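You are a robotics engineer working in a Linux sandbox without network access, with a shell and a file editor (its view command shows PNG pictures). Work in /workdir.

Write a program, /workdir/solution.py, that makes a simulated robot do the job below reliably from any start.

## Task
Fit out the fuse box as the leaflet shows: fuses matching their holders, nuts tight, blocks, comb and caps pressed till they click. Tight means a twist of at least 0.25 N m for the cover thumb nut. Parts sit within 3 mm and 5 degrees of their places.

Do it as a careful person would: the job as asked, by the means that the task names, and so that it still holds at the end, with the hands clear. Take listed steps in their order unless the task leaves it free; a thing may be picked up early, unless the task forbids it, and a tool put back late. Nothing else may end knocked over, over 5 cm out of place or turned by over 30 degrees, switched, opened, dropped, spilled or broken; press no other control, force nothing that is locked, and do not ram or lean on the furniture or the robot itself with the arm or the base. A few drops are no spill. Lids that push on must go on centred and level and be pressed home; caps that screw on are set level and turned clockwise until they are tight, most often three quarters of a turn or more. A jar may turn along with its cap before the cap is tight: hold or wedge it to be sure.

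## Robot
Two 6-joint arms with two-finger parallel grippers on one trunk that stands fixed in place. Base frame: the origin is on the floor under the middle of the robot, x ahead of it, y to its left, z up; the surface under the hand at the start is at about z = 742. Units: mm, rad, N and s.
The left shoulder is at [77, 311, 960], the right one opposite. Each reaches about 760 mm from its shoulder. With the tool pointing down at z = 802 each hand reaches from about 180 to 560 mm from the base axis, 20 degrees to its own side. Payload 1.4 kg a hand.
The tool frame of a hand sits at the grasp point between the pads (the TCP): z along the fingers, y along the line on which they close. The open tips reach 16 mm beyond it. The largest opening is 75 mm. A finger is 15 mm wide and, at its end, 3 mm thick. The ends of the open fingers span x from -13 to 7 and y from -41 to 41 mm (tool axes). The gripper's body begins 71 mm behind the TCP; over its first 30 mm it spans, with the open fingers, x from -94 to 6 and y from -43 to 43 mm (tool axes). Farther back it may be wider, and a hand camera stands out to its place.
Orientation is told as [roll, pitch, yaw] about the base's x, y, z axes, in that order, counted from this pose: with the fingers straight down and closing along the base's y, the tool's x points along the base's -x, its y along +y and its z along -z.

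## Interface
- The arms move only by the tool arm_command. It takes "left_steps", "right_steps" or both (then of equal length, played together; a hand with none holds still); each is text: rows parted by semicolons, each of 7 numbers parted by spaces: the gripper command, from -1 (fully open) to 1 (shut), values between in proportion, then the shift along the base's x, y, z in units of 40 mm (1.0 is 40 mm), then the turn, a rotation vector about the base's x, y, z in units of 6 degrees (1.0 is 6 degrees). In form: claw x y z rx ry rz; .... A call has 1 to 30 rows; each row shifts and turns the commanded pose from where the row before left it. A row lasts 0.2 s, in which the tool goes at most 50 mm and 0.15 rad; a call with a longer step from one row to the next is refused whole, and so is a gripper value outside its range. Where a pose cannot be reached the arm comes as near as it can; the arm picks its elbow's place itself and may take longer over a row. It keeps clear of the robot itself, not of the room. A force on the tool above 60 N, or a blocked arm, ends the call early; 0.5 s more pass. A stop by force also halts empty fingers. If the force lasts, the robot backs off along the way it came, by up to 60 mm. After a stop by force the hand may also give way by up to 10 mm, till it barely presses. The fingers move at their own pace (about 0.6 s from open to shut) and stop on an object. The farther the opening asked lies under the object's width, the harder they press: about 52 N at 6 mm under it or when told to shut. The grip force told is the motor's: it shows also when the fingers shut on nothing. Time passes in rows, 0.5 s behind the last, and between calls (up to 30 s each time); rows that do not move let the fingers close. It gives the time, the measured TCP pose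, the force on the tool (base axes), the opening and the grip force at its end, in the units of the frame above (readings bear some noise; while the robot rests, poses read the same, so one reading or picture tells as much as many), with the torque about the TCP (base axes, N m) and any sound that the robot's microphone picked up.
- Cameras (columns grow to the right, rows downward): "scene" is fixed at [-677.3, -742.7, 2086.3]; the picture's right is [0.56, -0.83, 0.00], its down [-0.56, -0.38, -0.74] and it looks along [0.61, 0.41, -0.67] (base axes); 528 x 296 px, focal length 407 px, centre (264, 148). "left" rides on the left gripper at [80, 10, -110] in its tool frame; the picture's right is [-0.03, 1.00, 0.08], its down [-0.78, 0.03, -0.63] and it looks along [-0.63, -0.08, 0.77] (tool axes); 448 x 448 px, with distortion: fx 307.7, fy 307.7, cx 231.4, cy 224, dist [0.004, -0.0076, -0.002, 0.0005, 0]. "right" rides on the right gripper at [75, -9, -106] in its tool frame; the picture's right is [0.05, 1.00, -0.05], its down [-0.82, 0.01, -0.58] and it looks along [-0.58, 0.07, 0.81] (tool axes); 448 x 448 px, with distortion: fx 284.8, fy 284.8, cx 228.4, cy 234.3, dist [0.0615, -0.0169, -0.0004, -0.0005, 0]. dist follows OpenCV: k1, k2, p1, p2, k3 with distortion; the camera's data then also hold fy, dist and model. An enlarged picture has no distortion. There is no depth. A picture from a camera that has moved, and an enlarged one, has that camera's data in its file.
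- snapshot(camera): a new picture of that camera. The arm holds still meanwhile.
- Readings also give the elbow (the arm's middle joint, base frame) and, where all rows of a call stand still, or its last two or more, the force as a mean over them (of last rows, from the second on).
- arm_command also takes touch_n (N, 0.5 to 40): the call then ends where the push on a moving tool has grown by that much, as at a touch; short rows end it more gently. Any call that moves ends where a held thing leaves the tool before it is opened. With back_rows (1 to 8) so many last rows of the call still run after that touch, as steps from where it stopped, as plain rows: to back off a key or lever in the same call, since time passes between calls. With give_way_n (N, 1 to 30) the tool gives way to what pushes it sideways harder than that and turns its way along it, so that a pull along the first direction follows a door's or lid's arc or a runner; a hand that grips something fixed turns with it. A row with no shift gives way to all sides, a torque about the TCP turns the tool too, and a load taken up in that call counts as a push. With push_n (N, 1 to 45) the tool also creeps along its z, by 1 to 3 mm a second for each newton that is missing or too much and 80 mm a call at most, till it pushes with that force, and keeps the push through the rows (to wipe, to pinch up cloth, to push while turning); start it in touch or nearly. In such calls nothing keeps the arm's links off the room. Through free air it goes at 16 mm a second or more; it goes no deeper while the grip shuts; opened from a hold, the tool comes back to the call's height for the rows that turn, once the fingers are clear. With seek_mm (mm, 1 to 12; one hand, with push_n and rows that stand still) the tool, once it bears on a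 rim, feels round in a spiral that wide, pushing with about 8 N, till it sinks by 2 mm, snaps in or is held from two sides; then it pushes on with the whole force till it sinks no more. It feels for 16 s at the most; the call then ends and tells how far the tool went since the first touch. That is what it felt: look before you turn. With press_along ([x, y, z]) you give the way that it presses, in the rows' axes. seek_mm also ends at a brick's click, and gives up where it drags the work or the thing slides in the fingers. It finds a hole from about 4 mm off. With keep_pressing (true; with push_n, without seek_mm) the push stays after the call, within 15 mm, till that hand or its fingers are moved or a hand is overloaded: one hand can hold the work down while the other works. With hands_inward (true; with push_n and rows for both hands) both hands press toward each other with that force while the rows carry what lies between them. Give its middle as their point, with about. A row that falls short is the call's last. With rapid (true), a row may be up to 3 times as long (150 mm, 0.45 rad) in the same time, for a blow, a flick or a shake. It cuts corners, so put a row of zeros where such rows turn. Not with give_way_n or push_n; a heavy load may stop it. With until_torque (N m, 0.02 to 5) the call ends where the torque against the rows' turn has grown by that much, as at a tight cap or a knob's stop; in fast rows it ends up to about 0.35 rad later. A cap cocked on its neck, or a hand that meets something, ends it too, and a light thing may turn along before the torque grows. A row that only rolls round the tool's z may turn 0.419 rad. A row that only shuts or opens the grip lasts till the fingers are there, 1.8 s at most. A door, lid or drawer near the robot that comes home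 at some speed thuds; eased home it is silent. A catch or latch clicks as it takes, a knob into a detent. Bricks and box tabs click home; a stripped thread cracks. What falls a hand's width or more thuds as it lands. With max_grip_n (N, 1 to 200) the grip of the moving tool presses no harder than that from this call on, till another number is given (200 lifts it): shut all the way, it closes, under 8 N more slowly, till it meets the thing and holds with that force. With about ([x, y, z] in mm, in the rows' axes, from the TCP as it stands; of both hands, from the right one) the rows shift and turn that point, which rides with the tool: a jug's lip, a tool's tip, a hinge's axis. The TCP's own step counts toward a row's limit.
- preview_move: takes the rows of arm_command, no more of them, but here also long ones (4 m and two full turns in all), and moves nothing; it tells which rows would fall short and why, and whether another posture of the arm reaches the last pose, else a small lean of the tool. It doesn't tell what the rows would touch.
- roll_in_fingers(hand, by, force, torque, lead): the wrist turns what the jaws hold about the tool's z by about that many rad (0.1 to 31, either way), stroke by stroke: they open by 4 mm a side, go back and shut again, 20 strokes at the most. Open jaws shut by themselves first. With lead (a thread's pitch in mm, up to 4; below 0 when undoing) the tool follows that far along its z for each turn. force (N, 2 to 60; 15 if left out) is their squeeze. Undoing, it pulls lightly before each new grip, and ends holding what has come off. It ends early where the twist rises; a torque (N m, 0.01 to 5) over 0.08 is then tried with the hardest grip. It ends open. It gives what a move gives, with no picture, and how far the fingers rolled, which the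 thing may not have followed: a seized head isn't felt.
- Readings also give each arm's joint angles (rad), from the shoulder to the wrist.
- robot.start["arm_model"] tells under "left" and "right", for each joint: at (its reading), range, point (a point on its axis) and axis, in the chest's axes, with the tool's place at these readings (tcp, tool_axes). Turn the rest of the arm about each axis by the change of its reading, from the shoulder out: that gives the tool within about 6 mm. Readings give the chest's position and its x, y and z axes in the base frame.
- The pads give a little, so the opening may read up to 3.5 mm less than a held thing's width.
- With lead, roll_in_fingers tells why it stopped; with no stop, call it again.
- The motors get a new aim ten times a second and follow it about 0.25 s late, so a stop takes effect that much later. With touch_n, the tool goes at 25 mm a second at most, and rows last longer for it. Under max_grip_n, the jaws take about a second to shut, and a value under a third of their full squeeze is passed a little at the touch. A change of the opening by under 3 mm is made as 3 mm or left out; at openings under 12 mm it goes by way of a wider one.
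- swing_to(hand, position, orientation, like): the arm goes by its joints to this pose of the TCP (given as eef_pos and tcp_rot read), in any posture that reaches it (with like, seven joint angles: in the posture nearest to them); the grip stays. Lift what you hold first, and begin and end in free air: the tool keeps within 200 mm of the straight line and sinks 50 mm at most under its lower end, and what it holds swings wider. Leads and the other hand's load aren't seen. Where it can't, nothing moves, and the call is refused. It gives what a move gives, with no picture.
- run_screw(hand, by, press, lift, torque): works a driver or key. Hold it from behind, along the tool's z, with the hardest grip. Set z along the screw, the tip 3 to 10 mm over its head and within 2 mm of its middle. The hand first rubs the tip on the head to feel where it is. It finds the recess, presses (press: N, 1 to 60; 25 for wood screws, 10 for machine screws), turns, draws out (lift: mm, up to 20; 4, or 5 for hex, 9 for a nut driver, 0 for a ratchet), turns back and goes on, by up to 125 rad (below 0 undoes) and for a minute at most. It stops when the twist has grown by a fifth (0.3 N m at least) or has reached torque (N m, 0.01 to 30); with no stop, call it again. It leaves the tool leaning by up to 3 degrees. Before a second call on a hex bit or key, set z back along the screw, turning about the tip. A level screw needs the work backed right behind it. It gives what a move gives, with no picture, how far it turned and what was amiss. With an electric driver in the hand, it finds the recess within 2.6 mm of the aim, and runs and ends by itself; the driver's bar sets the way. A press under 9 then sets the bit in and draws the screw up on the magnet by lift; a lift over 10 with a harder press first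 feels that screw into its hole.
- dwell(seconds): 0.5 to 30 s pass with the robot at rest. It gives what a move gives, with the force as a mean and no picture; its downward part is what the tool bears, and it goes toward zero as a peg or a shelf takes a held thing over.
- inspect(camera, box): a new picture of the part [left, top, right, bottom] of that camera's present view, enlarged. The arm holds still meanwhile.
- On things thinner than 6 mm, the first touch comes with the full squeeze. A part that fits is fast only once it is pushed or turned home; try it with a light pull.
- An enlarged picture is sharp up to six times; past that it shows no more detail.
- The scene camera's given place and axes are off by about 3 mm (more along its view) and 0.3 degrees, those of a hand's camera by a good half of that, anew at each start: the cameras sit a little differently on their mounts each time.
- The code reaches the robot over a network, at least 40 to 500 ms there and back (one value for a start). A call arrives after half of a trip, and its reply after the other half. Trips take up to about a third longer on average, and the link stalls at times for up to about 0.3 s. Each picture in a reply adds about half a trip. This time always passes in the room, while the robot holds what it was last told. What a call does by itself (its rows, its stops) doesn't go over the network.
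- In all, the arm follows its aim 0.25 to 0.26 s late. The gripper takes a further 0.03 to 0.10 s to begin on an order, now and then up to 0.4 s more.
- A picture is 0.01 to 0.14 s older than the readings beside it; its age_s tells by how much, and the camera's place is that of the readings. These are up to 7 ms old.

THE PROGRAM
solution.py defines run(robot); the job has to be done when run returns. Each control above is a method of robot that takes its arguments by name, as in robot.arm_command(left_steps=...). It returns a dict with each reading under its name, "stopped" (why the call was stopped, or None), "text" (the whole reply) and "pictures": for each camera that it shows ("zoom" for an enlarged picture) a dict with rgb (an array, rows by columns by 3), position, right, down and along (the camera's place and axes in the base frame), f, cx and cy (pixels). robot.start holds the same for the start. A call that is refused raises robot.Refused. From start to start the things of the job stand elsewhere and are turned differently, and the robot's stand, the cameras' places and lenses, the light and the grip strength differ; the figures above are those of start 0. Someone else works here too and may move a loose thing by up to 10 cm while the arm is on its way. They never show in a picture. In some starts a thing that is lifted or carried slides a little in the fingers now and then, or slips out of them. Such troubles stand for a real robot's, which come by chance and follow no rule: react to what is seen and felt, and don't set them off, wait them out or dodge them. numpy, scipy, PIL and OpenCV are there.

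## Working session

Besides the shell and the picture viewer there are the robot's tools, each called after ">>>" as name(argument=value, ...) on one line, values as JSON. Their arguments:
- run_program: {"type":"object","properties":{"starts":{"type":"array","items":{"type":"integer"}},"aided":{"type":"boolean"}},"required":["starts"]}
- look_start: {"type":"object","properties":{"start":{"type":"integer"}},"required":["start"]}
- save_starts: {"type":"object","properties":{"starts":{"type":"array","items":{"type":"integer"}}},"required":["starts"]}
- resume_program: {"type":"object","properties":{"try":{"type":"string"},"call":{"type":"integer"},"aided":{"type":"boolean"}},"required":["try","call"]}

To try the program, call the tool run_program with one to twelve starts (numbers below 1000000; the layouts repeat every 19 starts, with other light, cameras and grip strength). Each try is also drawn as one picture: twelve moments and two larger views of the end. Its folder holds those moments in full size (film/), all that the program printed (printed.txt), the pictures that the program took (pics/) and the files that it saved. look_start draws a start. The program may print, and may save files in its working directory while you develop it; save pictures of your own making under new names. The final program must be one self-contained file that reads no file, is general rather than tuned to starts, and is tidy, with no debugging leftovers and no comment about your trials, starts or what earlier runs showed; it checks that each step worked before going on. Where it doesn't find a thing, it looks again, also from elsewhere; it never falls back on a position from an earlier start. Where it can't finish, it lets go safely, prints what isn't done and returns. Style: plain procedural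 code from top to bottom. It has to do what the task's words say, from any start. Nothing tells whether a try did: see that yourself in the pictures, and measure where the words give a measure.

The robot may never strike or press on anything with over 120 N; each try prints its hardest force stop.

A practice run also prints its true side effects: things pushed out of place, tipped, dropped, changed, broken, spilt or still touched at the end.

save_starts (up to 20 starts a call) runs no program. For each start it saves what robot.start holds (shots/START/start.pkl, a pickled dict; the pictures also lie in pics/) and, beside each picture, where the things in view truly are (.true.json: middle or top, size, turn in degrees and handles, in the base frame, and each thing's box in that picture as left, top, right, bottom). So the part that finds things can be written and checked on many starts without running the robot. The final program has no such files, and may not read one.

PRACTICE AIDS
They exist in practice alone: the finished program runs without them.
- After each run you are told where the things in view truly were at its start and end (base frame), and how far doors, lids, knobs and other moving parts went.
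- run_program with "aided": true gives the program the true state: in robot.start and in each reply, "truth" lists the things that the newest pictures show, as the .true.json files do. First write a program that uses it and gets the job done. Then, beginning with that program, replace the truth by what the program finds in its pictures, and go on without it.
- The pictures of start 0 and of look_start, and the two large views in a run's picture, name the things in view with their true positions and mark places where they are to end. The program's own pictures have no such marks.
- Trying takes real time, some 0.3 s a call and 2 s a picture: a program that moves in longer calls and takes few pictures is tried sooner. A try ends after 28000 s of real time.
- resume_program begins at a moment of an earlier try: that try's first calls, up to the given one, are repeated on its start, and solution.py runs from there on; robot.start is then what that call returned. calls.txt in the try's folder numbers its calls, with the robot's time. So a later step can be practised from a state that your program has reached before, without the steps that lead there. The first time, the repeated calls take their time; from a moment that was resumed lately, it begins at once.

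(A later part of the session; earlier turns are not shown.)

>>> run_program(starts=[228,229,230,231,232,233,234,236,240,244,245,256], aided=true)

```text
start 228: the program ran to its end; ended at 647 s after 457 calls; force stops 0; side effects: none; picture: runs/043_start228/film.png
truly, at the start (base frame, mm): blue cartridge fuse middle [261.0, 94.0, 761.0], turned -180.0 degrees; red cartridge fuse middle [489.0, 199.0, 761.0], turned 162.0 degrees; green cartridge fuse middle [432.0, 102.0, 761.0], turned 7.0 degrees; yellow cartridge fuse middle [516.0, 254.0, 761.0], turned -91.0 degrees; fuse box cover middle [516.0, -317.0, 765.0], turned -105.0 degrees; blue fuse holder middle [341.0, 170.0, 753.0], turned -3.0 degrees; fuse cap middle [419.0, -169.0, 753.0], turned 125.0 degrees; red fuse holder middle [413.0, 289.0, 753.0], turned -28.0 degrees; green fuse holder middle [613.0, 391.0, 753.0], turned 39.0 degrees; fuse cap middle [338.0, -144.0, 753.0], turned -1.0 degrees; yellow fuse holder middle [397.0, 25.0, 753.0], turned -1.0 degrees; fuse cap middle [324.0, -280.0, 753.0], turned 19.0 degrees; isolator block middle [494.0, 139.0, 774.0], turned -99.0 degrees; busbar comb middle [714.0, 250.0, 747.0], turned 77.0 degrees; cover thumb nut middle [395.0, -278.0, 749.0], turned -25.0 degrees; cover thumb nut middle [442.0, -458.0, 749.0], turned 48.0 degrees
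truly, at the end (base frame, mm): red cartridge fuse middle [489.0, 199.0, 761.0], turned 162.0 degrees; fuse box cover middle [516.0, -317.0, 765.0], turned -105.0 degrees; blue fuse holder middle [341.0, 170.0, 753.0], turned -3.0 degrees; fuse cap middle [313.0, -438.0, 753.0], turned 33.0 degrees; red fuse holder middle [413.0, 289.0, 753.0], turned -28.0 degrees; fuse cap middle [400.0, -517.0, 753.0], turned -1.0 degrees; green fuse holder middle [613.0, 391.0, 753.0], turned 39.0 degrees; fuse cap middle [361.0, -377.0, 753.0], turned -170.0 degrees; yellow fuse holder middle [421.0, -7.0, 753.0], turned 12.0 degrees; fuse cap middle [324.0, -280.0, 753.0], turned 19.0 degrees; isolator block middle [494.0, 139.0, 774.0], turned -99.0 degrees; busbar comb middle [714.0, 250.0, 747.0], turned 77.0 degrees; cover thumb nut middle [395.0, -278.0, 749.0], turned -25.0 degrees; cover thumb nut middle [442.0, -458.0, 749.0], turned 48.0 degrees
457 6

start 229: the program ran to its end; ended at 2692 s after 1689 calls; force stops 0; side effects: none; picture: runs/043_start229/film.png
truly, at the start (base frame, mm): blue cartridge fuse middle [575.0, 505.0, 754.0], turned 88.0 degrees; red cartridge fuse middle [351.0, 164.0, 754.0], turned 94.0 degrees; green cartridge fuse middle [373.0, 309.0, 754.0], turned 36.0 degrees; fuse box cover middle [543.0, -196.0, 758.0], turned -77.0 degrees; blue fuse holder middle [460.0, 473.0, 745.0], turned -92.0 degrees; fuse cap middle [457.0, -249.0, 745.0], turned 135.0 degrees; red fuse holder middle [437.0, 368.0, 745.0], turned 96.0 degrees; fuse cap middle [382.0, 184.0, 745.0], turned 81.0 degrees; green fuse holder middle [268.0, 365.0, 745.0], turned 174.0 degrees; fuse cap middle [466.0, -402.0, 745.0], turned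 -6.0 degrees; yellow fuse holder middle [614.0, 569.0, 745.0], turned -79.0 degrees; fuse cap middle [379.0, -44.0, 745.0], turned -69.0 degrees; isolator block middle [488.0, 274.0, 767.0], turned -108.0 degrees; busbar comb middle [731.0, 316.0, 739.0], turned 59.0 degrees; cover thumb nut middle [363.0, -252.0, 741.0], turned -57.0 degrees; cover thumb nut middle [666.0, 212.0, 741.0], turned -96.0 degrees
truly, at the end (base frame, mm): blue cartridge fuse middle [531.0, 100.0, 812.0], turned -165.0 degrees; red cartridge fuse middle [532.0, 76.0, 812.0], turned -45.0 degrees; green cartridge fuse middle [531.0, 53.0, 812.0], turned -113.0 degrees; fuse box cover middle [533.0, 84.0, 806.0], turned -89.0 degrees; blue fuse holder middle [532.0, 100.0, 789.0], turned -89.0 degrees; fuse cap middle [532.0, 100.0, 829.0], turned -36.0 degrees; red fuse holder middle [532.0, 77.0, 789.0], turned -89.0 degrees; fuse cap middle [532.0, 53.0, 829.0], turned 37.0 degrees; green fuse holder middle [532.0, 53.0, 789.0], turned -89.0 degrees; fuse cap middle [532.0, 29.0, 830.0], turned 1.0 degrees; yellow fuse holder middle [532.0, 29.0, 789.0], turned -89.0 degrees; fuse cap middle [532.0, 76.0, 829.0], turned 31.0 degrees; isolator block middle [531.0, 131.0, 794.0], turned -90.0 degrees; busbar comb middle [571.0, 81.0, 797.0], turned -89.0 degrees; cover thumb nut middle [531.0, 175.0, 823.0], turned 158.0 degrees; cover thumb nut middle [533.0, -7.0, 823.0], turned -101.0 degrees
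1689 2

start 230: the program ran to its end; ended at 3424 s after 1908 calls; force stops 0; side effects: none; picture: runs/043_start230/film.png
truly, at the start (base frame, mm): blue cartridge fuse middle [466.0, 400.0, 754.0], turned -46.0 degrees; red cartridge fuse middle [444.0, 588.0, 754.0], turned -2.0 degrees; fuse box cover middle [530.0, -152.0, 758.0], turned -79.0 degrees; blue fuse holder middle [413.0, 466.0, 762.0], turned -77.0 degrees; fuse cap middle [631.0, 232.0, 746.0], turned 128.0 degrees; red fuse holder middle [442.0, 316.0, 762.0], turned -53.0 degrees; fuse cap middle [644.0, 2.0, 746.0], turned -54.0 degrees; green fuse holder middle [576.0, 547.0, 746.0], turned -81.0 degrees; fuse cap middle [366.0, -207.0, 746.0], turned -3.0 degrees; yellow fuse holder middle [308.0, 539.0, 746.0], turned -58.0 degrees; fuse cap middle [497.0, -313.0, 746.0], turned 67.0 degrees; isolator block middle [283.0, 373.0, 753.0], turned 78.0 degrees; busbar comb middle [692.0, 450.0, 740.0], turned -3.0 degrees; cover thumb nut middle [376.0, -78.0, 742.0], turned 99.0 degrees; cover thumb nut middle [663.0, -104.0, 742.0], turned 52.0 degrees; fuse rack middle [564.0, 395.0, 745.0], turned -86.0 degrees
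truly, at the end (base frame, mm): blue cartridge fuse middle [508.0, 137.0, 809.0], turned 109.0 degrees; red cartridge fuse middle [509.0, 116.0, 809.0], turned -64.0 degrees; fuse box cover middle [511.0, 123.0, 803.0], turned -86.0 degrees; blue fuse holder middle [508.0, 138.0, 787.0], turned -86.0 degrees; fuse cap middle [512.0, 94.0, 826.0], turned 63.0 degrees; red fuse holder middle [510.0, 116.0, 787.0], turned -86.0 degrees; fuse cap middle [514.0, 72.0, 826.0], turned 25.0 degrees; green fuse holder middle [512.0, 94.0, 787.0], turned -86.0 degrees; fuse cap middle [510.0, 116.0, 826.0], turned 119.0 degrees; yellow fuse holder middle [514.0, 72.0, 787.0], turned -86.0 degrees; fuse cap middle [508.0, 137.0, 826.0], turned 160.0 degrees; isolator block middle [507.0, 167.0, 792.0], turned -86.0 degrees; busbar comb middle [547.0, 122.0, 795.0], turned -86.0 degrees; cover thumb nut middle [504.0, 208.0, 819.0], turned 96.0 degrees; cover thumb nut middle [516.0, 37.0, 819.0], turned 15.0 degrees
1908 4

start 231: the program ran to its end; ended at 2393 s after 1672 calls; force stops 0; side effects: none; picture: runs/043_start231/film.png
truly, at the start (base frame, mm): blue cartridge fuse middle [473.0, 571.0, 755.0], turned -37.0 degrees; green cartridge fuse middle [426.0, 454.0, 755.0], turned 8.0 degrees; yellow cartridge fuse middle [412.0, 397.0, 755.0], turned -107.0 degrees; fuse box cover middle [609.0, -160.0, 759.0], turned -84.0 degrees; blue fuse holder middle [340.0, 527.0, 747.0], turned -3.0 degrees; fuse cap middle [717.0, -72.0, 746.0], turned -124.0 degrees; red fuse holder middle [420.0, 306.0, 747.0], turned 2.0 degrees; fuse cap middle [741.0, -273.0, 746.0], turned -118.0 degrees; green fuse holder middle [436.0, 81.0, 747.0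], turned 138.0 degrees; yellow fuse holder middle [670.0, 605.0, 747.0], turned -149.0 degrees; fuse cap middle [439.0, -301.0, 746.0], turned 118.0 degrees; isolator block middle [520.0, 297.0, 768.0], turned -98.0 degrees; busbar comb middle [506.0, 408.0, 741.0], turned 143.0 degrees; cover thumb nut middle [586.0, -303.0, 743.0], turned -44.0 degrees; cover thumb nut middle [479.0, -46.0, 743.0], turned -47.0 degrees; fuse box base middle [599.0, 123.0, 782.0], turned -84.0 degrees
truly, at the end (base frame, mm): blue cartridge fuse middle [597.0, 134.0, 811.0], turned -90.0 degrees; green cartridge fuse middle [602.0, 91.0, 811.0], turned 137.0 degrees; yellow cartridge fuse middle [604.0, 68.0, 811.0], turned 105.0 degrees; fuse box cover middle [600.0, 119.0, 805.0], turned -84.0 degrees; blue fuse holder middle [597.0, 135.0, 788.0], turned -84.0 degrees; fuse cap middle [599.0, 113.0, 827.0], turned -164.0 degrees; red fuse holder middle [599.0, 113.0, 788.0], turned -84.0 degrees; fuse cap middle [597.0, 135.0, 827.0], turned 156.0 degrees; green fuse holder middle [602.0, 90.0, 788.0], turned -84.0 degrees; fuse cap middle [602.0, 90.0, 827.0], turned -58.0 degrees; yellow fuse holder middle [604.0, 68.0, 788.0], turned -84.0 degrees; fuse cap middle [604.0, 68.0, 827.0], turned 156.0 degrees; isolator block middle [594.0, 165.0, 793.0], turned -84.0 degrees; busbar comb middle [637.0, 120.0, 796.0], turned -84.0 degrees; cover thumb nut middle [609.0, 33.0, 821.0], turned 151.0 degrees; cover thumb nut middle [589.0, 206.0, 821.0], turned 81.0 degrees
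1672 0

start 232: the program ran to its end; ended at 3736 s after 2157 calls; force stops 0; side effects: none; picture: runs/043_start232/film.png
truly, at the start (base frame, mm): blue cartridge fuse middle [466.0, 159.0, 754.0], turned -42.0 degrees; red cartridge fuse middle [722.0, -9.0, 754.0], turned 8.0 degrees; green cartridge fuse middle [601.0, 433.0, 754.0], turned 56.0 degrees; yellow cartridge fuse middle [556.0, 411.0, 754.0], turned -49.0 degrees; fuse box cover middle [580.0, -353.0, 758.0], turned -88.0 degrees; blue fuse holder middle [475.0, 246.0, 746.0], turned -176.0 degrees; fuse cap middle [430.0, -451.0, 746.0], turned -124.0 degrees; red fuse holder middle [446.0, 520.0, 746.0], turned 100.0 degrees; fuse cap middle [477.0, -222.0, 746.0], turned -153.0 degrees; green fuse holder middle [304.0, 306.0, 746.0], turned -128.0 degrees; fuse cap middle [325.0, -197.0, 746.0], turned -29.0 degrees; yellow fuse holder middle [767.0, 249.0, 746.0], turned 162.0 degrees; fuse cap middle [607.0, -219.0, 746.0], turned 101.0 degrees; isolator block middle [382.0, -51.0, 753.0], turned -7.0 degrees; busbar comb middle [328.0, 125.0, 741.0], turned 35.0 degrees; cover thumb nut middle [328.0, -255.0, 743.0], turned 123.0 degrees
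truly, at the end (base frame, mm): blue cartridge fuse middle [588.0, -27.0, 807.0], turned -39.0 degrees; green cartridge fuse middle [579.0, -68.0, 807.0], turned 19.0 degrees; yellow cartridge fuse middle [574.0, -88.0, 807.0], turned 93.0 degrees; fuse box cover middle [585.0, -41.0, 801.0], turned -102.0 degrees; blue fuse holder middle [588.0, -27.0, 785.0], turned -102.0 degrees; fuse cap middle [579.0, -68.0, 822.0], turned 117.0 degrees; red fuse holder middle [583.0, -48.0, 785.0], turned -102.0 degrees; fuse cap middle [588.0, -27.0, 822.0], turned 45.0 degrees; green fuse holder middle [579.0, -68.0, 785.0], turned -102.0 degrees; fuse cap middle [574.0, -89.0, 822.0], turned -130.0 degrees; yellow fuse holder middle [575.0, -89.0, 785.0], turned -102.0 degrees; fuse cap middle [583.0, -48.0, 822.0], turned 167.0 degrees; isolator block middle [594.0, 0.0, 790.0], turned -102.0 degrees; cover thumb nut middle [602.0, 39.0, 816.0], turned 70.0 degrees; cover thumb nut middle [567.0, -121.0, 816.0], turned -81.0 degrees
2157 3

start 233: the program ran to its end; ended at 2339 s after 1308 calls; force stops 0; side effects: none; picture: runs/043_start233/film.png
truly, at the start (base frame, mm): red cartridge fuse middle [492.0, 129.0, 757.0], turned -172.0 degrees; green cartridge fuse middle [456.0, 78.0, 757.0], turned -96.0 degrees; yellow cartridge fuse middle [394.0, 99.0, 757.0], turned 77.0 degrees; fuse box cover middle [668.0, -246.0, 761.0], turned -89.0 degrees; blue fuse holder middle [413.0, -9.0, 749.0], turned 0.0 degrees; fuse cap middle [393.0, -211.0, 749.0], turned -148.0 degrees; red fuse holder middle [552.0, 258.0, 765.0], turned -40.0 degrees; fuse cap middle [579.0, -382.0, 749.0], turned 7.0 degrees; green fuse holder middle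 [575.0, 362.0, 749.0], turned 9.0 degrees; fuse cap middle [527.0, -289.0, 749.0], turned 71.0 degrees; yellow fuse holder middle [382.0, 236.0, 749.0], turned 22.0 degrees; fuse cap middle [416.0, -132.0, 749.0], turned 152.0 degrees; isolator block middle [441.0, 401.0, 756.0], turned 136.0 degrees; busbar comb middle [785.0, 381.0, 744.0], turned 86.0 degrees; cover thumb nut middle [714.0, -407.0, 745.0], turned -53.0 degrees; cover thumb nut middle [514.0, -166.0, 745.0], turned 64.0 degrees
truly, at the end (base frame, mm): blue cartridge fuse middle [750.0, 5.0, 744.0], turned 2.0 degrees; red cartridge fuse middle [319.0, 323.0, 757.0], turned 128.0 degrees; green cartridge fuse middle [360.0, 441.0, 757.0], turned 107.0 degrees; yellow cartridge fuse middle [352.0, 384.0, 757.0], turned -7.0 degrees; fuse box cover middle [450.0, 29.0, 805.0], turned -90.0 degrees; blue fuse holder middle [450.0, 43.0, 789.0], turned -91.0 degrees; red fuse holder middle [450.0, 22.0, 789.0], turned -91.0 degrees; fuse cap middle [579.0, -382.0, 749.0], turned 7.0 degrees; green fuse holder middle [449.0, 0.0, 789.0], turned -91.0 degrees; fuse cap middle [527.0, -289.0, 749.0], turned 71.0 degrees; yellow fuse holder middle [449.0, -22.0, 789.0], turned -91.0 degrees; fuse cap middle [416.0, -132.0, 749.0], turned 152.0 degrees; isolator block middle [450.0, 72.0, 794.0], turned -91.0 degrees; busbar comb middle [486.0, 25.0, 797.0], turned -91.0 degrees; cover thumb nut middle [449.0, -55.0, 821.0], turned -43.0 degrees; cover thumb nut middle [451.0, 112.0, 821.0], turned -93.0 degrees
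SystemExit('too many troubles')
1308 8

start 234: the program ran to its end; ended at 3038 s after 1532 calls; force stops 3, the hardest at 63 N; side effects: fusebox switch is still touched; picture: runs/043_start234/film.png
truly, at the start (base frame, mm): blue cartridge fuse middle [673.0, 128.0, 758.0], turned -53.0 degrees; red cartridge fuse middle [638.0, 451.0, 758.0], turned -80.0 degrees; green cartridge fuse middle [482.0, 462.0, 758.0], turned -132.0 degrees; yellow cartridge fuse middle [316.0, 428.0, 758.0], turned -157.0 degrees; fuse box cover middle [547.0, -213.0, 761.0], turned -83.0 degrees; blue fuse holder middle [407.0, 320.0, 749.0], turned -101.0 degrees; fuse cap middle [382.0, -352.0, 749.0], turned 175.0 degrees; red fuse holder middle [364.0, -6.0, 749.0], turned -11.0 degrees; fuse cap middle [407.0, -193.0, 749.0], turned -40.0 degrees; green fuse holder middle [287.0, 322.0, 749.0], turned -173.0 degrees; fuse cap middle [341.0, -150.0, 749.0], turned 174.0 degrees; yellow fuse holder middle [624.0, 502.0, 749.0], turned -89.0 degrees; fuse cap middle [690.0, -429.0, 749.0], turned 179.0 degrees; isolator block middle [360.0, 192.0, 770.0], turned -83.0 degrees; busbar comb middle [415.0, 411.0, 744.0], turned -179.0 degrees; cover thumb nut middle [660.0, -97.0, 746.0], turned -155.0 degrees
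truly, at the end (base frame, mm): blue cartridge fuse middle [673.0, 128.0, 758.0], turned -53.0 degrees; red cartridge fuse middle [638.0, 451.0, 758.0], turned -80.0 degrees; yellow cartridge fuse middle [316.0, 428.0, 758.0], turned -157.0 degrees; fuse box cover middle [423.0, 260.0, 806.0], turned -64.0 degrees; blue fuse holder middle [416.0, 273.0, 790.0], turned -63.0 degrees; fuse cap middle [382.0, -352.0, 749.0], turned 175.0 degrees; red fuse holder middle [426.0, 254.0, 790.0], turned -63.0 degrees; fuse cap middle [407.0, -193.0, 749.0], turned -40.0 degrees; green fuse holder middle [436.0, 234.0, 790.0], turned -63.0 degrees; fuse cap middle [341.0, -150.0, 749.0], turned 174.0 degrees; yellow fuse holder middle [446.0, 215.0, 790.0], turned -63.0 degrees; fuse cap middle [690.0, -429.0, 749.0], turned 179.0 degrees; isolator block middle [403.0, 299.0, 795.0], turned -63.0 degrees; cover thumb nut middle [385.0, 336.0, 822.0], turned -47.0 degrees; cover thumb nut middle [369.0, -433.0, 746.0], turned 54.0 degrees; fuse box base middle [423.0, 260.0, 783.0], turned -63.0 degrees
1532 4

start 236: the program ran to its end; ended at 2172 s after 1304 calls; force stops 3, the hardest at 62 N; side effects: none; picture: runs/043_start236/film.png
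truly, at the start (base frame, mm): blue cartridge fuse middle [485.0, 189.0, 759.0], turned -123.0 degrees; red cartridge fuse middle [753.0, 245.0, 759.0], turned 173.0 degrees; green cartridge fuse middle [682.0, 160.0, 759.0], turned -91.0 degrees; yellow cartridge fuse middle [459.0, 144.0, 759.0], turned 46.0 degrees; fuse box cover middle [579.0, -288.0, 763.0], turned 89.0 degrees; blue fuse holder middle [484.0, 270.0, 752.0], turned -86.0 degrees; fuse cap middle [369.0, -67.0, 751.0], turned -5.0 degrees; red fuse holder middle [333.0, 34.0, 752.0], turned -58.0 degrees; fuse cap middle [352.0, -408.0, 751.0], turned -93.0 degrees; green fuse holder middle [357.0, 128.0, 752.0], turned -24.0 degrees; fuse cap middle [411.0, -332.0, 751.0], turned 60.0 degrees; yellow fuse holder middle [364.0, 368.0, 752.0], turned -32.0 degrees; fuse cap middle [347.0, -318.0, 751.0], turned 55.0 degrees; isolator block middle [748.0, 167.0, 758.0], turned -89.0 degrees; busbar comb middle [278.0, 202.0, 746.0], turned -44.0 degrees; cover thumb nut middle [381.0, -237.0, 748.0], turned 12.0 degrees
truly, at the end (base frame, mm): blue cartridge fuse middle [477.0, 394.0, 746.0], turned -51.0 degrees; red cartridge fuse middle [749.0, 280.0, 747.0], turned -173.0 degrees; green cartridge fuse middle [682.0, 160.0, 759.0], turned -91.0 degrees; yellow cartridge fuse middle [397.0, 469.0, 759.0], turned -109.0 degrees; fuse box cover middle [365.0, 257.0, 805.0], turned -99.0 degrees; blue fuse holder middle [367.0, 271.0, 790.0], turned -99.0 degrees; fuse cap middle [289.0, -370.0, 751.0], turned -129.0 degrees; red fuse holder middle [363.0, 251.0, 790.0], turned -99.0 degrees; fuse cap middle [352.0, -408.0, 751.0], turned -93.0 degrees; green fuse holder middle [360.0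, 231.0, 790.0], turned -99.0 degrees; fuse cap middle [411.0, -332.0, 751.0], turned 60.0 degrees; yellow fuse holder middle [357.0, 210.0, 790.0], turned -99.0 degrees; fuse cap middle [347.0, -318.0, 751.0], turned 55.0 degrees; isolator block middle [371.0, 298.0, 794.0], turned -100.0 degrees; busbar comb middle [398.0, 249.0, 797.0], turned -100.0 degrees; cover thumb nut middle [381.0, -237.0, 748.0], turned 12.0 degrees
1304 4

start 240: the program ran to its end; ended at 2645 s after 1605 calls; force stops 0; side effects: none; picture: runs/043_start240/film.png
truly, at the start (base frame, mm): blue cartridge fuse middle [477.0, 283.0, 753.0], turned 169.0 degrees; green cartridge fuse middle [687.0, 54.0, 753.0], turned -167.0 degrees; yellow cartridge fuse middle [471.0, 384.0, 753.0], turned -135.0 degrees; fuse box cover middle [615.0, -296.0, 757.0], turned -108.0 degrees; blue fuse holder middle [348.0, 65.0, 744.0], turned -168.0 degrees; fuse cap middle [715.0, -50.0, 744.0], turned 118.0 degrees; red fuse holder middle [533.0, 380.0, 744.0], turned -175.0 degrees; fuse cap middle [745.0, -437.0, 744.0], turned -105.0 degrees; green fuse holder middle [382.0, 313.0, 744.0], turned 70.0 degrees; fuse cap middle [409.0, -439.0, 744.0], turned -74.0 degrees; yellow fuse holder middle [452.0, 505.0, 744.0], turned 134.0 degrees; fuse cap middle [442.0, -308.0, 744.0], turned -47.0 degrees; isolator block middle [512.0, 194.0, 752.0], turned -174.0 degrees; busbar comb middle [698.0, 445.0, 738.0], turned -132.0 degrees; cover thumb nut middle [433.0, -189.0, 741.0], turned 24.0 degrees; cover thumb nut middle [599.0, -504.0, 741.0], turned -12.0 degrees
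truly, at the end (base frame, mm): blue cartridge fuse middle [535.0, -3.0, 809.0], turned 53.0 degrees; yellow cartridge fuse middle [537.0, -71.0, 809.0], turned 141.0 degrees; fuse box cover middle [535.0, -18.0, 803.0], turned -88.0 degrees; blue fuse holder middle [534.0, -3.0, 786.0], turned -88.0 degrees; fuse cap middle [535.0, -48.0, 825.0], turned -80.0 degrees; red fuse holder middle [535.0, -26.0, 786.0], turned -88.0 degrees; fuse cap middle [537.0, -71.0, 825.0], turned -149.0 degrees; green fuse holder middle [535.0, -48.0, 786.0], turned -88.0 degrees; fuse cap middle [534.0, -3.0, 825.0], turned 150.0 degrees; yellow fuse holder middle [537.0, -71.0, 786.0], turned -88.0 degrees; fuse cap middle [535.0, -26.0, 825.0], turned -176.0 degrees; isolator block middle [534.0, 27.0, 791.0], turned -89.0 degrees; cover thumb nut middle [533.0, 69.0, 819.0], turned 38.0 degrees; cover thumb nut middle [537.0, -106.0, 819.0], turned 81.0 degrees
1605 1

start 244: the program ran to its end; ended at 393 s after 280 calls; force stops 0; side effects: none; picture: runs/043_start244/film.png
truly, at the start (base frame, mm): red cartridge fuse middle [657.0, 208.0, 754.0], turned 176.0 degrees; green cartridge fuse middle [702.0, 193.0, 754.0], turned 128.0 degrees; yellow cartridge fuse middle [711.0, 88.0, 754.0], turned -27.0 degrees; fuse box cover middle [572.0, -135.0, 757.0], turned -80.0 degrees; blue fuse holder middle [425.0, 351.0, 746.0], turned 102.0 degrees; fuse cap middle [396.0, -3.0, 745.0], turned 59.0 degrees; red fuse holder middle [367.0, 529.0, 746.0], turned -115.0 degrees; fuse cap middle [652.0, -283.0, 745.0], turned -173.0 degrees; green fuse holder middle [317.0, 374.0, 746.0], turned -65.0 degrees; fuse cap middle [413.0, -94.0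, 745.0], turned -12.0 degrees; yellow fuse holder middle [302.0, 264.0, 746.0], turned 128.0 degrees; fuse cap middle [365.0, -261.0, 745.0], turned 154.0 degrees; isolator block middle [459.0, 276.0, 766.0], turned -80.0 degrees; busbar comb middle [514.0, 593.0, 740.0], turned -17.0 degrees; cover thumb nut middle [428.0, -181.0, 742.0], turned 88.0 degrees; cover thumb nut middle [399.0, -134.0, 742.0], turned 11.0 degrees
truly, at the end (base frame, mm): red cartridge fuse middle [657.0, 208.0, 754.0], turned 176.0 degrees; green cartridge fuse middle [702.0, 193.0, 754.0], turned 128.0 degrees; yellow cartridge fuse middle [711.0, 88.0, 754.0], turned -27.0 degrees; fuse box cover middle [572.0, -135.0, 757.0], turned -80.0 degrees; blue fuse holder middle [425.0, 351.0, 746.0], turned 102.0 degrees; fuse cap middle [369.0, -7.0, 745.0], turned 66.0 degrees; red fuse holder middle [367.0, 529.0, 746.0], turned -115.0 degrees; fuse cap middle [652.0, -283.0, 745.0], turned -173.0 degrees; green fuse holder middle [317.0, 374.0, 746.0], turned -65.0 degrees; fuse cap middle [413.0, -94.0, 745.0], turned -12.0 degrees; yellow fuse holder middle [302.0, 264.0, 746.0], turned 128.0 degrees; isolator block middle [459.0, 276.0, 766.0], turned -80.0 degrees; busbar comb middle [514.0, 593.0, 740.0], turned -17.0 degrees; cover thumb nut middle [428.0, -181.0, 742.0], turned 88.0 degrees; cover thumb nut middle [399.0, -134.0, 742.0], turned 11.0 degrees
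280 6

start 245: the program ran to its end; ended at 3339 s after 2128 calls; force stops 1, the hardest at 70 N; side effects: none; picture: runs/043_start245/film.png
truly, at the start (base frame, mm): blue cartridge fuse middle [501.0, 358.0, 756.0], turned -115.0 degrees; yellow cartridge fuse middle [622.0, 392.0, 756.0], turned -50.0 degrees; fuse box cover middle [678.0, -357.0, 760.0], turned -79.0 degrees; blue fuse holder middle [475.0, 405.0, 748.0], turned 67.0 degrees; fuse cap middle [415.0, -364.0, 748.0], turned 32.0 degrees; red fuse holder middle [411.0, 289.0, 748.0], turned 3.0 degrees; green fuse holder middle [766.0, 427.0, 748.0], turned -172.0 degrees; fuse cap middle [418.0, -263.0, 748.0], turned 8.0 degrees; yellow fuse holder middle [517.0, 130.0, 748.0], turned 159.0 degrees; fuse cap middle [427.0, -432.0, 748.0], turned -179.0 degrees; isolator block middle [385.0, 56.0, 755.0], turned -148.0 degrees; busbar comb middle [765.0, 197.0, 743.0], turned 12.0 degrees; cover thumb nut middle [437.0, -92.0, 745.0], turned -51.0 degrees; cover thumb nut middle [562.0, -437.0, 745.0], turned 38.0 degrees
truly, at the end (base frame, mm): blue cartridge fuse middle [562.0, -101.0, 808.0], turned 167.0 degrees; yellow cartridge fuse middle [542.0, -160.0, 808.0], turned -148.0 degrees; fuse box cover middle [558.0, -114.0, 802.0], turned -108.0 degrees; blue fuse holder middle [562.0, -101.0, 787.0], turned -108.0 degrees; fuse cap middle [543.0, -160.0, 823.0], turned 31.0 degrees; red fuse holder middle [555.0, -120.0, 787.0], turned -108.0 degrees; fuse cap middle [562.0, -101.0, 823.0], turned 167.0 degrees; green fuse holder middle [549.0, -140.0, 787.0], turned -108.0 degrees; fuse cap middle [555.0, -120.0, 823.0], turned -1.0 degrees;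 yellow fuse holder middle [543.0, -160.0, 787.0], turned -108.0 degrees; fuse cap middle [549.0, -140.0, 823.0], turned 55.0 degrees; isolator block middle [571.0, -75.0, 791.0], turned -108.0 degrees; busbar comb middle [590.0, -128.0, 794.0], turned -108.0 degrees; cover thumb nut middle [582.0, -38.0, 817.0], turned 168.0 degrees; cover thumb nut middle [533.0, -191.0, 817.0], turned 142.0 degrees
2128 6

start 256: the program ran to its end; ended at 738 s after 421 calls; force stops 0; side effects: none; picture: runs/043_start256/film.png
truly, at the start (base frame, mm): blue cartridge fuse middle [446.0, 204.0, 757.0], turned -54.0 degrees; red cartridge fuse middle [718.0, 394.0, 757.0], turned -163.0 degrees; green cartridge fuse middle [465.0, 340.0, 757.0], turned -19.0 degrees; yellow cartridge fuse middle [572.0, 266.0, 757.0], turned 43.0 degrees; fuse box cover middle [597.0, -255.0, 761.0], turned -102.0 degrees; blue fuse holder middle [386.0, 376.0, 748.0], turned -2.0 degrees; fuse cap middle [415.0, -99.0, 748.0], turned 169.0 degrees; red fuse holder middle [401.0, -8.0, 748.0], turned -14.0 degrees; fuse cap middle [580.0, -397.0, 748.0], turned 165.0 degrees; green fuse holder middle [484.0, 238.0, 748.0], turned 26.0 degrees; fuse cap middle [629.0, -475.0, 748.0], turned -167.0 degrees; yellow fuse holder middle [534.0, 549.0, 748.0], turned 73.0 degrees; fuse cap middle [529.0, -446.0, 748.0], turned -32.0 degrees; isolator block middle [370.0, 160.0, 756.0], turned 15.0 degrees; busbar comb middle [772.0, 296.0, 742.0], turned -37.0 degrees; cover thumb nut middle [740.0, -73.0, 744.0], turned 41.0 degrees
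truly, at the end (base frame, mm): blue cartridge fuse middle [446.0, 204.0, 757.0], turned -54.0 degrees; red cartridge fuse middle [718.0, 394.0, 757.0], turned -163.0 degrees; green cartridge fuse middle [465.0, 340.0, 757.0], turned -19.0 degrees; yellow cartridge fuse middle [572.0, 266.0, 757.0], turned 43.0 degrees; fuse box cover middle [391.0, -608.0, 761.0], turned -142.0 degrees; blue fuse holder middle [386.0, 376.0, 748.0], turned -2.0 degrees; fuse cap middle [300.0, -447.0, 748.0], turned 131.0 degrees; red fuse holder middle [360.0, -378.0, 748.0], turned 46.0 degrees; fuse cap middle [580.0, -397.0, 748.0], turned 165.0 degrees; green fuse holder middle [484.0, 238.0, 748.0], turned 26.0 degrees; fuse cap middle [629.0, -475.0, 748.0], turned -167.0 degrees; yellow fuse holder middle [534.0, 549.0, 748.0], turned 73.0 degrees; fuse cap middle [529.0, -446.0, 748.0], turned -32.0 degrees; isolator block middle [264.0, 452.0, 756.0], turned 35.0 degrees; busbar comb middle [809.0, 339.0, 742.0], turned -50.0 degrees; cover thumb nut middle [430.0, -308.0, 744.0], turned 74.0 degrees
421 6
```

```bash
cd /workdir; sort -n /tmp/mem.txt | head -1; for s in 228 244 256 233 234 236 229 230 232 240 245; do echo "== $s"; grep -E "TROUBLE" runs/043_start$s/log.txt | sed 's/; the commanded pose is now the measured one//; s/ TROUBLE//; s/fit_part deliver//; s/stopped in row//' | awk '{k=$0; sub(/^[0-9]+/,"",k); if(k!=p)print; p=k}' | cut -c1-170; done
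```

```text
1123
== 228
234   6 (left hand): the held thing left the tool @ make_room deliver put_down come_over travel play 
322  the box could not be slid to its place @ make_room slide_box 
344  the fingers closed to 0.0 mm, not on the yellow holder @ make_room deliver pick_up close_on 
367  the fingers closed to 34.5 mm, not on the yellow holder @ make_room deliver pick_up close_on 
401  the fingers closed to 34.2 mm, not on the yellow holder @ make_room deliver pick_up close_on 
448  the fingers closed to 4.0 mm, not on the yellow holder @ do_job persist make_room deliver pick_up close_on 
== 244
240  no hand reaches the cap @ make_room deliver free_up draw_nearer 
275  no hand reaches the cap @ do_job persist make_room deliver free_up draw_nearer 
== 256
381  no hand reaches the comb @ make_room deliver free_up draw_nearer 
416  no hand reaches the comb @ do_job persist make_room deliver free_up draw_nearer 
== 233
345  the fingers closed to 0.0 mm, not on the blue fuse @ make_room deliver pick_up close_on 
504   5 (right hand): the held thing left the tool @  put_down come_over travel play 
1273  no hand reaches the blue fuse @  free_up draw_nearer 
== 234
1095   23 (left hand): the held thing left the tool @  put_down come_over travel play 
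1296  the nut is not on its seat @  mount secure check_seat 
1496   5 (left hand): the force on the tool passed its limit at 63 N (the readings are from after the stop) @  put_down steer play 
1518  not found: box @ do_job persist find_box 
== 236
538   3 (right hand): the force on the tool passed its limit at 60 N (the readings are from after the stop) @  mount press bear_down steer play 
864  the arm did not get there @  mount let_go set_opening play 
1246  the box is not where it was @  mount measure 
1278  not found: box @ do_job persist find_box 
== 229
637   7 (right hand): the held thing left the tool @  put_down come_over travel play 
931  the arm did not get there @  mount let_go set_opening play 
== 230
1253  the yellow fuse is not on its seat @  mount secure check_seat 
1508  not found: yellow fuse @  search 
1581  the yellow fuse is not on its seat @  mount secure check_seat 
== 232
371   10 (left hand): the held thing left the tool @  mount come_over travel play 
1017  the arm did not get there @  mount let_go set_opening play 
1838  the yellow fuse does not go home @  mount 
== 240
483   13 (left hand): the held thing left the tool @  put_down come_over travel play 
== 245
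406   1 (right hand): the held thing left the tool @  mount come_over travel play 
742  the blue holder does not go home @  mount 
777   1 (right hand): the held thing left the tool @  mount come_over travel play 
1217   6 (right hand): the held thing left the tool @  mount come_over travel play 
1435  the arm did not get there @  mount secure tighten let_go set_opening play 
2084   2 (left hand): the force on the tool passed its limit at 70 N (the readings are from after the stop) @ slide_box drag play 
```

```bash
cd /workdir && ls && wc -l src/*.py
```

```text
ck.txt
final.py
pics
runs
shots
solution.py
src
src_035
src_039
src_041
src_043
start0
tools
v
   184 src/a_kin.py
   153 src/b_shapes.py
   171 src/c_fit.py
   163 src/d_find.py
   176 src/e_calib.py
   160 src/f_move.py
   189 src/g_room.py
   204 src/h_survey.py
   231 src/i_plan.py
   179 src/j_hands.py
   241 src/k_mount.py
   207 src/l_job.py
  2258 total
```

```bash
cd /workdir && cat src/l_job.py
```

```text
# ---------------------------------------------------------------------------
# The job
# ---------------------------------------------------------------------------
WORK_X = 450


def steps_of(world):
    """The parts in the leaflet's order, each with its seat."""
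    def parts(kind):
        return sorted((t for t in world.things if t.kind == kind), key=lambda t: (*world.box.colour, None).index(t.colour))

    slots = (1, 2, 3, 4)
    places = {"isolator": (0,), "holder": slots, "comb": (0,), "cover": (0,), "nut": (-1, 1), "fuse": slots, "cap": slots}
    return [(thing, seat_of(world, thing, place)) for kind in places for thing, place in zip(parts(kind), places[kind])]


def loose_parts(world):
    """The parts that lie about, the nearest first."""
    return sorted((t for t, _ in steps_of(world) if t.seat is None and t.T is not None), key=lambda t: t.T[0, 3])


def next_leg(world, thing, seat):
    grips = grips_of(thing.kind, thing.size)
    if pick_costs(world, thing, grips)[1].min() == np.inf:
        return leg_aside(world, thing, slanted_grips(world, thing))
    if seat is None or thing.kind in BLOCKS and not thing.ends_known and thing.T[2, 2] < 0.5:
        return leg_aside(world, thing, grips)
    return leg_to_seat(world, thing, seat)


def draw_nearer(world, thing):
    """Slide a part that no grip reaches to where one does, or as far as a straight move goes on the way there."""
    maps, grips, outline = surroundings(world, thing), grips_of(thing.kind, thing.size), apply(thing.T, outline_points(thing))
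    moves = np.array(list(itertools.product(range(-200, 41, 20), range(-200, 201, 20), [0])))
    room = headroom(maps[EASY], outline + 3 * EZ + np.linspace(moves / 12, moves, 12)[:, :, None])
    moves, straight = moves[room[-1] > 0], (room.min(0) > 0)[room[-1] > 0]
    to_go = 30 * grip_costs(world, thing, shift([0 * EX, *moves]) @ thing.T, grips, maps)[1:].min((1, 2), initial=30)
    apart = length(moves[:, None] - moves)
    for _ in range(30):
        to_go = np.where(apart < 30, to_go + apart, np.inf).min(1, initial=np.inf)
    costs = np.where(straight & moves.any(1), to_go + 0.5 * length(moves), np.inf)
    for move in moves[np.argsort(costs)[:min(12, np.isfinite(costs).sum())]]:
        depth = ((centre_of(thing) - outline) @ unit(move)).max()
        points = [(*(centre_of(thing) - back * unit(move))[:2], world.table_z + 4) for back in spaced(4, depth + 14, 4)]
        arm, start = drag_start(world, thing, move, points, 0)
        if arm:
            log(thing, 'DRAG', move, arm.hand, start[:3, 2], apply(start, 14 * EZ) - centre_of(thing))
            drag(world, arm, start, move + 6 * unit(move), 0, 2)
            thing.T, thing.last_seen = None, centre_of(thing) + move
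            return
    raise Trouble(f"no hand reaches the {name_of(thing)}")


def free_up(world, thing):
    """Take away a part that is in the hand's way, or else slide the thing itself."""
    others = {t.number: t for t in loose_parts(world) if t is not thing}
    leg = next_leg(Record(**{**vars(world), "things": [t for t in world.things if t.number not in others]}), thing, None)
    q = joints_for(leg.arm, leg.start @ leg.grip)[0]
    for other in others.values() if leg.cost < np.inf else ():
        if clearance(leg.arm, q, leg.width + 7, height_maps(0, [(solids_of(other), other.T)])) < 0:
            if next_leg(world, other, None).cost < np.inf:
                return deliver(world, other, None)
    draw_nearer(world, thing)


def deliver(world, thing, seat):
    """Bring a part to its seat or, without one, to a handy place."""
    if any(arm.held for arm in world.arms):
        raise Trouble("a hand is not free")
    for _ in range(15):
        checkpoint(world)  # dev
        for lost in (t for t in world.things if t.T is None):
            search(world, lost.last_seen)
        thing.last_seen = centre_of(thing)
        leg = next_leg(world, thing, seat)
        log(thing, 'LEG', leg.arm.hand, leg.cost, 'table' if leg.end is not None else 'hand' if leg.taken else 'seat', math.acos(min(1, -(leg.start @ leg.grip)[2, 2])) / DEG, leg.width, thing.last_seen[:2])
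        if leg.cost == np.inf:
            free_up(world, thing)
        elif not pick_up(world, thing, leg):
            continue
        elif length(difference(leg.grip, leg.arm.grasp)[:2]) > 12 * DEG:
            put_aside(world, leg.arm)
        elif leg.end is None:
            if leg.taken:
                hand_over(world, leg.arm, leg.taken)
            return mount(world, other_arm(world, leg.arm) if leg.taken else leg.arm, leg.seat)
        else:
            put_down(world, leg.arm, leg.end)
        if seat is None and leg.cost < np.inf:
            return search(world, thing.last_seen)
    raise Trouble(f"the {name_of(thing)} could not be brought to its seat")


def slide_box(world, goal):
    """Draw the box nearer by its front wall, or push it back by its board, till it stands level with the goal."""
    box = world.box
    for tries_left in (3, 2, 1, 0):
        way = apply(inverse(box.T), goal)[1]
        if abs(way) < 15:
            return
        points = apply(box.T, box.size * (spaced((0, -51, 28), (0, -33, 28), 4) if way < 0 else np.array([(0, -98, 7)])))
        move = (way + 4 * np.sign(way)) * box.T[:3, 1]
        arm, start = drag_start(world, box, move, points, FULL_OPENING)
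        log(box, 'SLIDE', way, arm and (arm.hand, start[:3, 2]))
        if arm is None or not tries_left:
            raise Trouble("the box could not be slid to its place")
        drag(world, arm, start, move, FULL_OPENING, 0)
        note_box(world, box.T @ shift(way * EY))
        find_box(world)


def make_room(world, home):
    """Draw the box to where the hands reach all its seats, and fetch the parts that it will bar once it is built up."""
    if any(t.seat is not None for t in world.things): return  # dev
    pull = max(home[0, 3] - WORK_X, 0) / home[0, 1]
    half = world.size * np.array([125, 90]) + 12
    world.reserved = [([cuboid(half[0], (-half[1] - pull, half[1]), (0, 100), "black")], home)]
    lane = height_maps(0, world.reserved)[TIGHT]
    for thing in loose_parts(world):
        if pull > 15 and headroom(lane, apply(thing.T, outline_points(thing))) < 0 and apply(inverse(home), centre_of(thing))[1] < 0:
            deliver(world, thing, None)
    slide_box(world, apply(home, -pull * EY))
    built = [(solids_of(thing), world.box.T @ seat) for thing, seat in steps_of(world)]
    for thing in loose_parts(world):
        if pick_costs(world, thing, grips_of(thing.kind, thing.size), built)[1].min() == np.inf:
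            deliver(world, thing, None)


def fit_part(world, thing, seat):
    """Fit a part; if an earlier try left it at its seat, see first whether that will do."""
    centre = centre_of(thing, world.box.T @ seat)
    if length(thing.last_seen - centre) < 50:
        arm = nearest_arm(world, centre)
        look_from(world, arm, [centre], (-0.6, 0.5 * SIDE[arm.hand], 1), 220, thing)
        with suppress(Trouble):
            return secure(world, arm, thing, seat)
    deliver(world, thing, seat)


def clear_hand(world, arm):
    """Bring a hand up and back from wherever it was stopped, and put down what it still holds."""
    take_in(world, world.robot.dwell(seconds=1))
    if arm.held and arm.gap < 2.5:
        arm.held.T, arm.held = None, None
    if clearance(arm, arm.q, arm.gap, surroundings(world, arm.held), HAND_BALL, load=load_of(arm)) < 5:
        for _ in range(2):
            play(world, arm, [arm.q], 0.3)
        if not arm.held or arm.held.fast:
            let_go(world, arm, 6)
        withdraw(world, arm, 30)
    if arm.held:
        put_aside(world, arm)
    park(world, arm)


def clear_hands(world):
    """The higher hand goes first. Both get a second turn, as one may have been in the other's way."""
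    for arm in 2 * sorted(world.arms, key=lambda arm: (bool(arm.held), -tool_pose(arm)[2, 3])):
        with suppress(Trouble, world.robot.Refused):
            clear_hand(world, arm)
    world.seating = None


def persist(world, step, *arguments):
    """Try a step till it works; after trouble the hands come clear and look at the box anew."""
    for _ in range(5):
        try:
            return step(world, *arguments)
        except (Trouble, ValueError, world.robot.Refused) as trouble:
            log_trouble(trouble)
            print("Trying again:", trouble)
            clear_hands(world)
            find_box(world)
    step(world, *arguments)


def do_job(world):
    home = world.box.T
    home = world.home = getattr(world, "home", home)  # dev
    persist(world, make_room, home)
    for thing, seat in steps_of(world):
        if thing.seat is not None: continue  # dev
        persist(world, fit_part, thing, seat)
    checkpoint(world)  # dev
    if length(world.box.T[:3, 3] - home[:3, 3]) > 30:
        persist(world, slide_box, home[:3, 3])


def run(robot):
    world = new_world(robot)
    try:
        try:
            survey(world, 0)
        except Trouble as trouble:
            log_trouble(trouble)
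            print("Looking again:", trouble)
            survey(world, 1)
        checkpoint(world)  # dev
        do_job(world)
        print("The fuse box is fitted out.")
    except (Trouble, ValueError, robot.Refused) as trouble:
        log_trouble(trouble)
        print("Stopped:", trouble)
        print("Not fitted:", ", ".join(name_of(t) for t in world.things if t.kind in STRAIGHT and t.seat is None) or "nothing")
    clear_hands(world)
```

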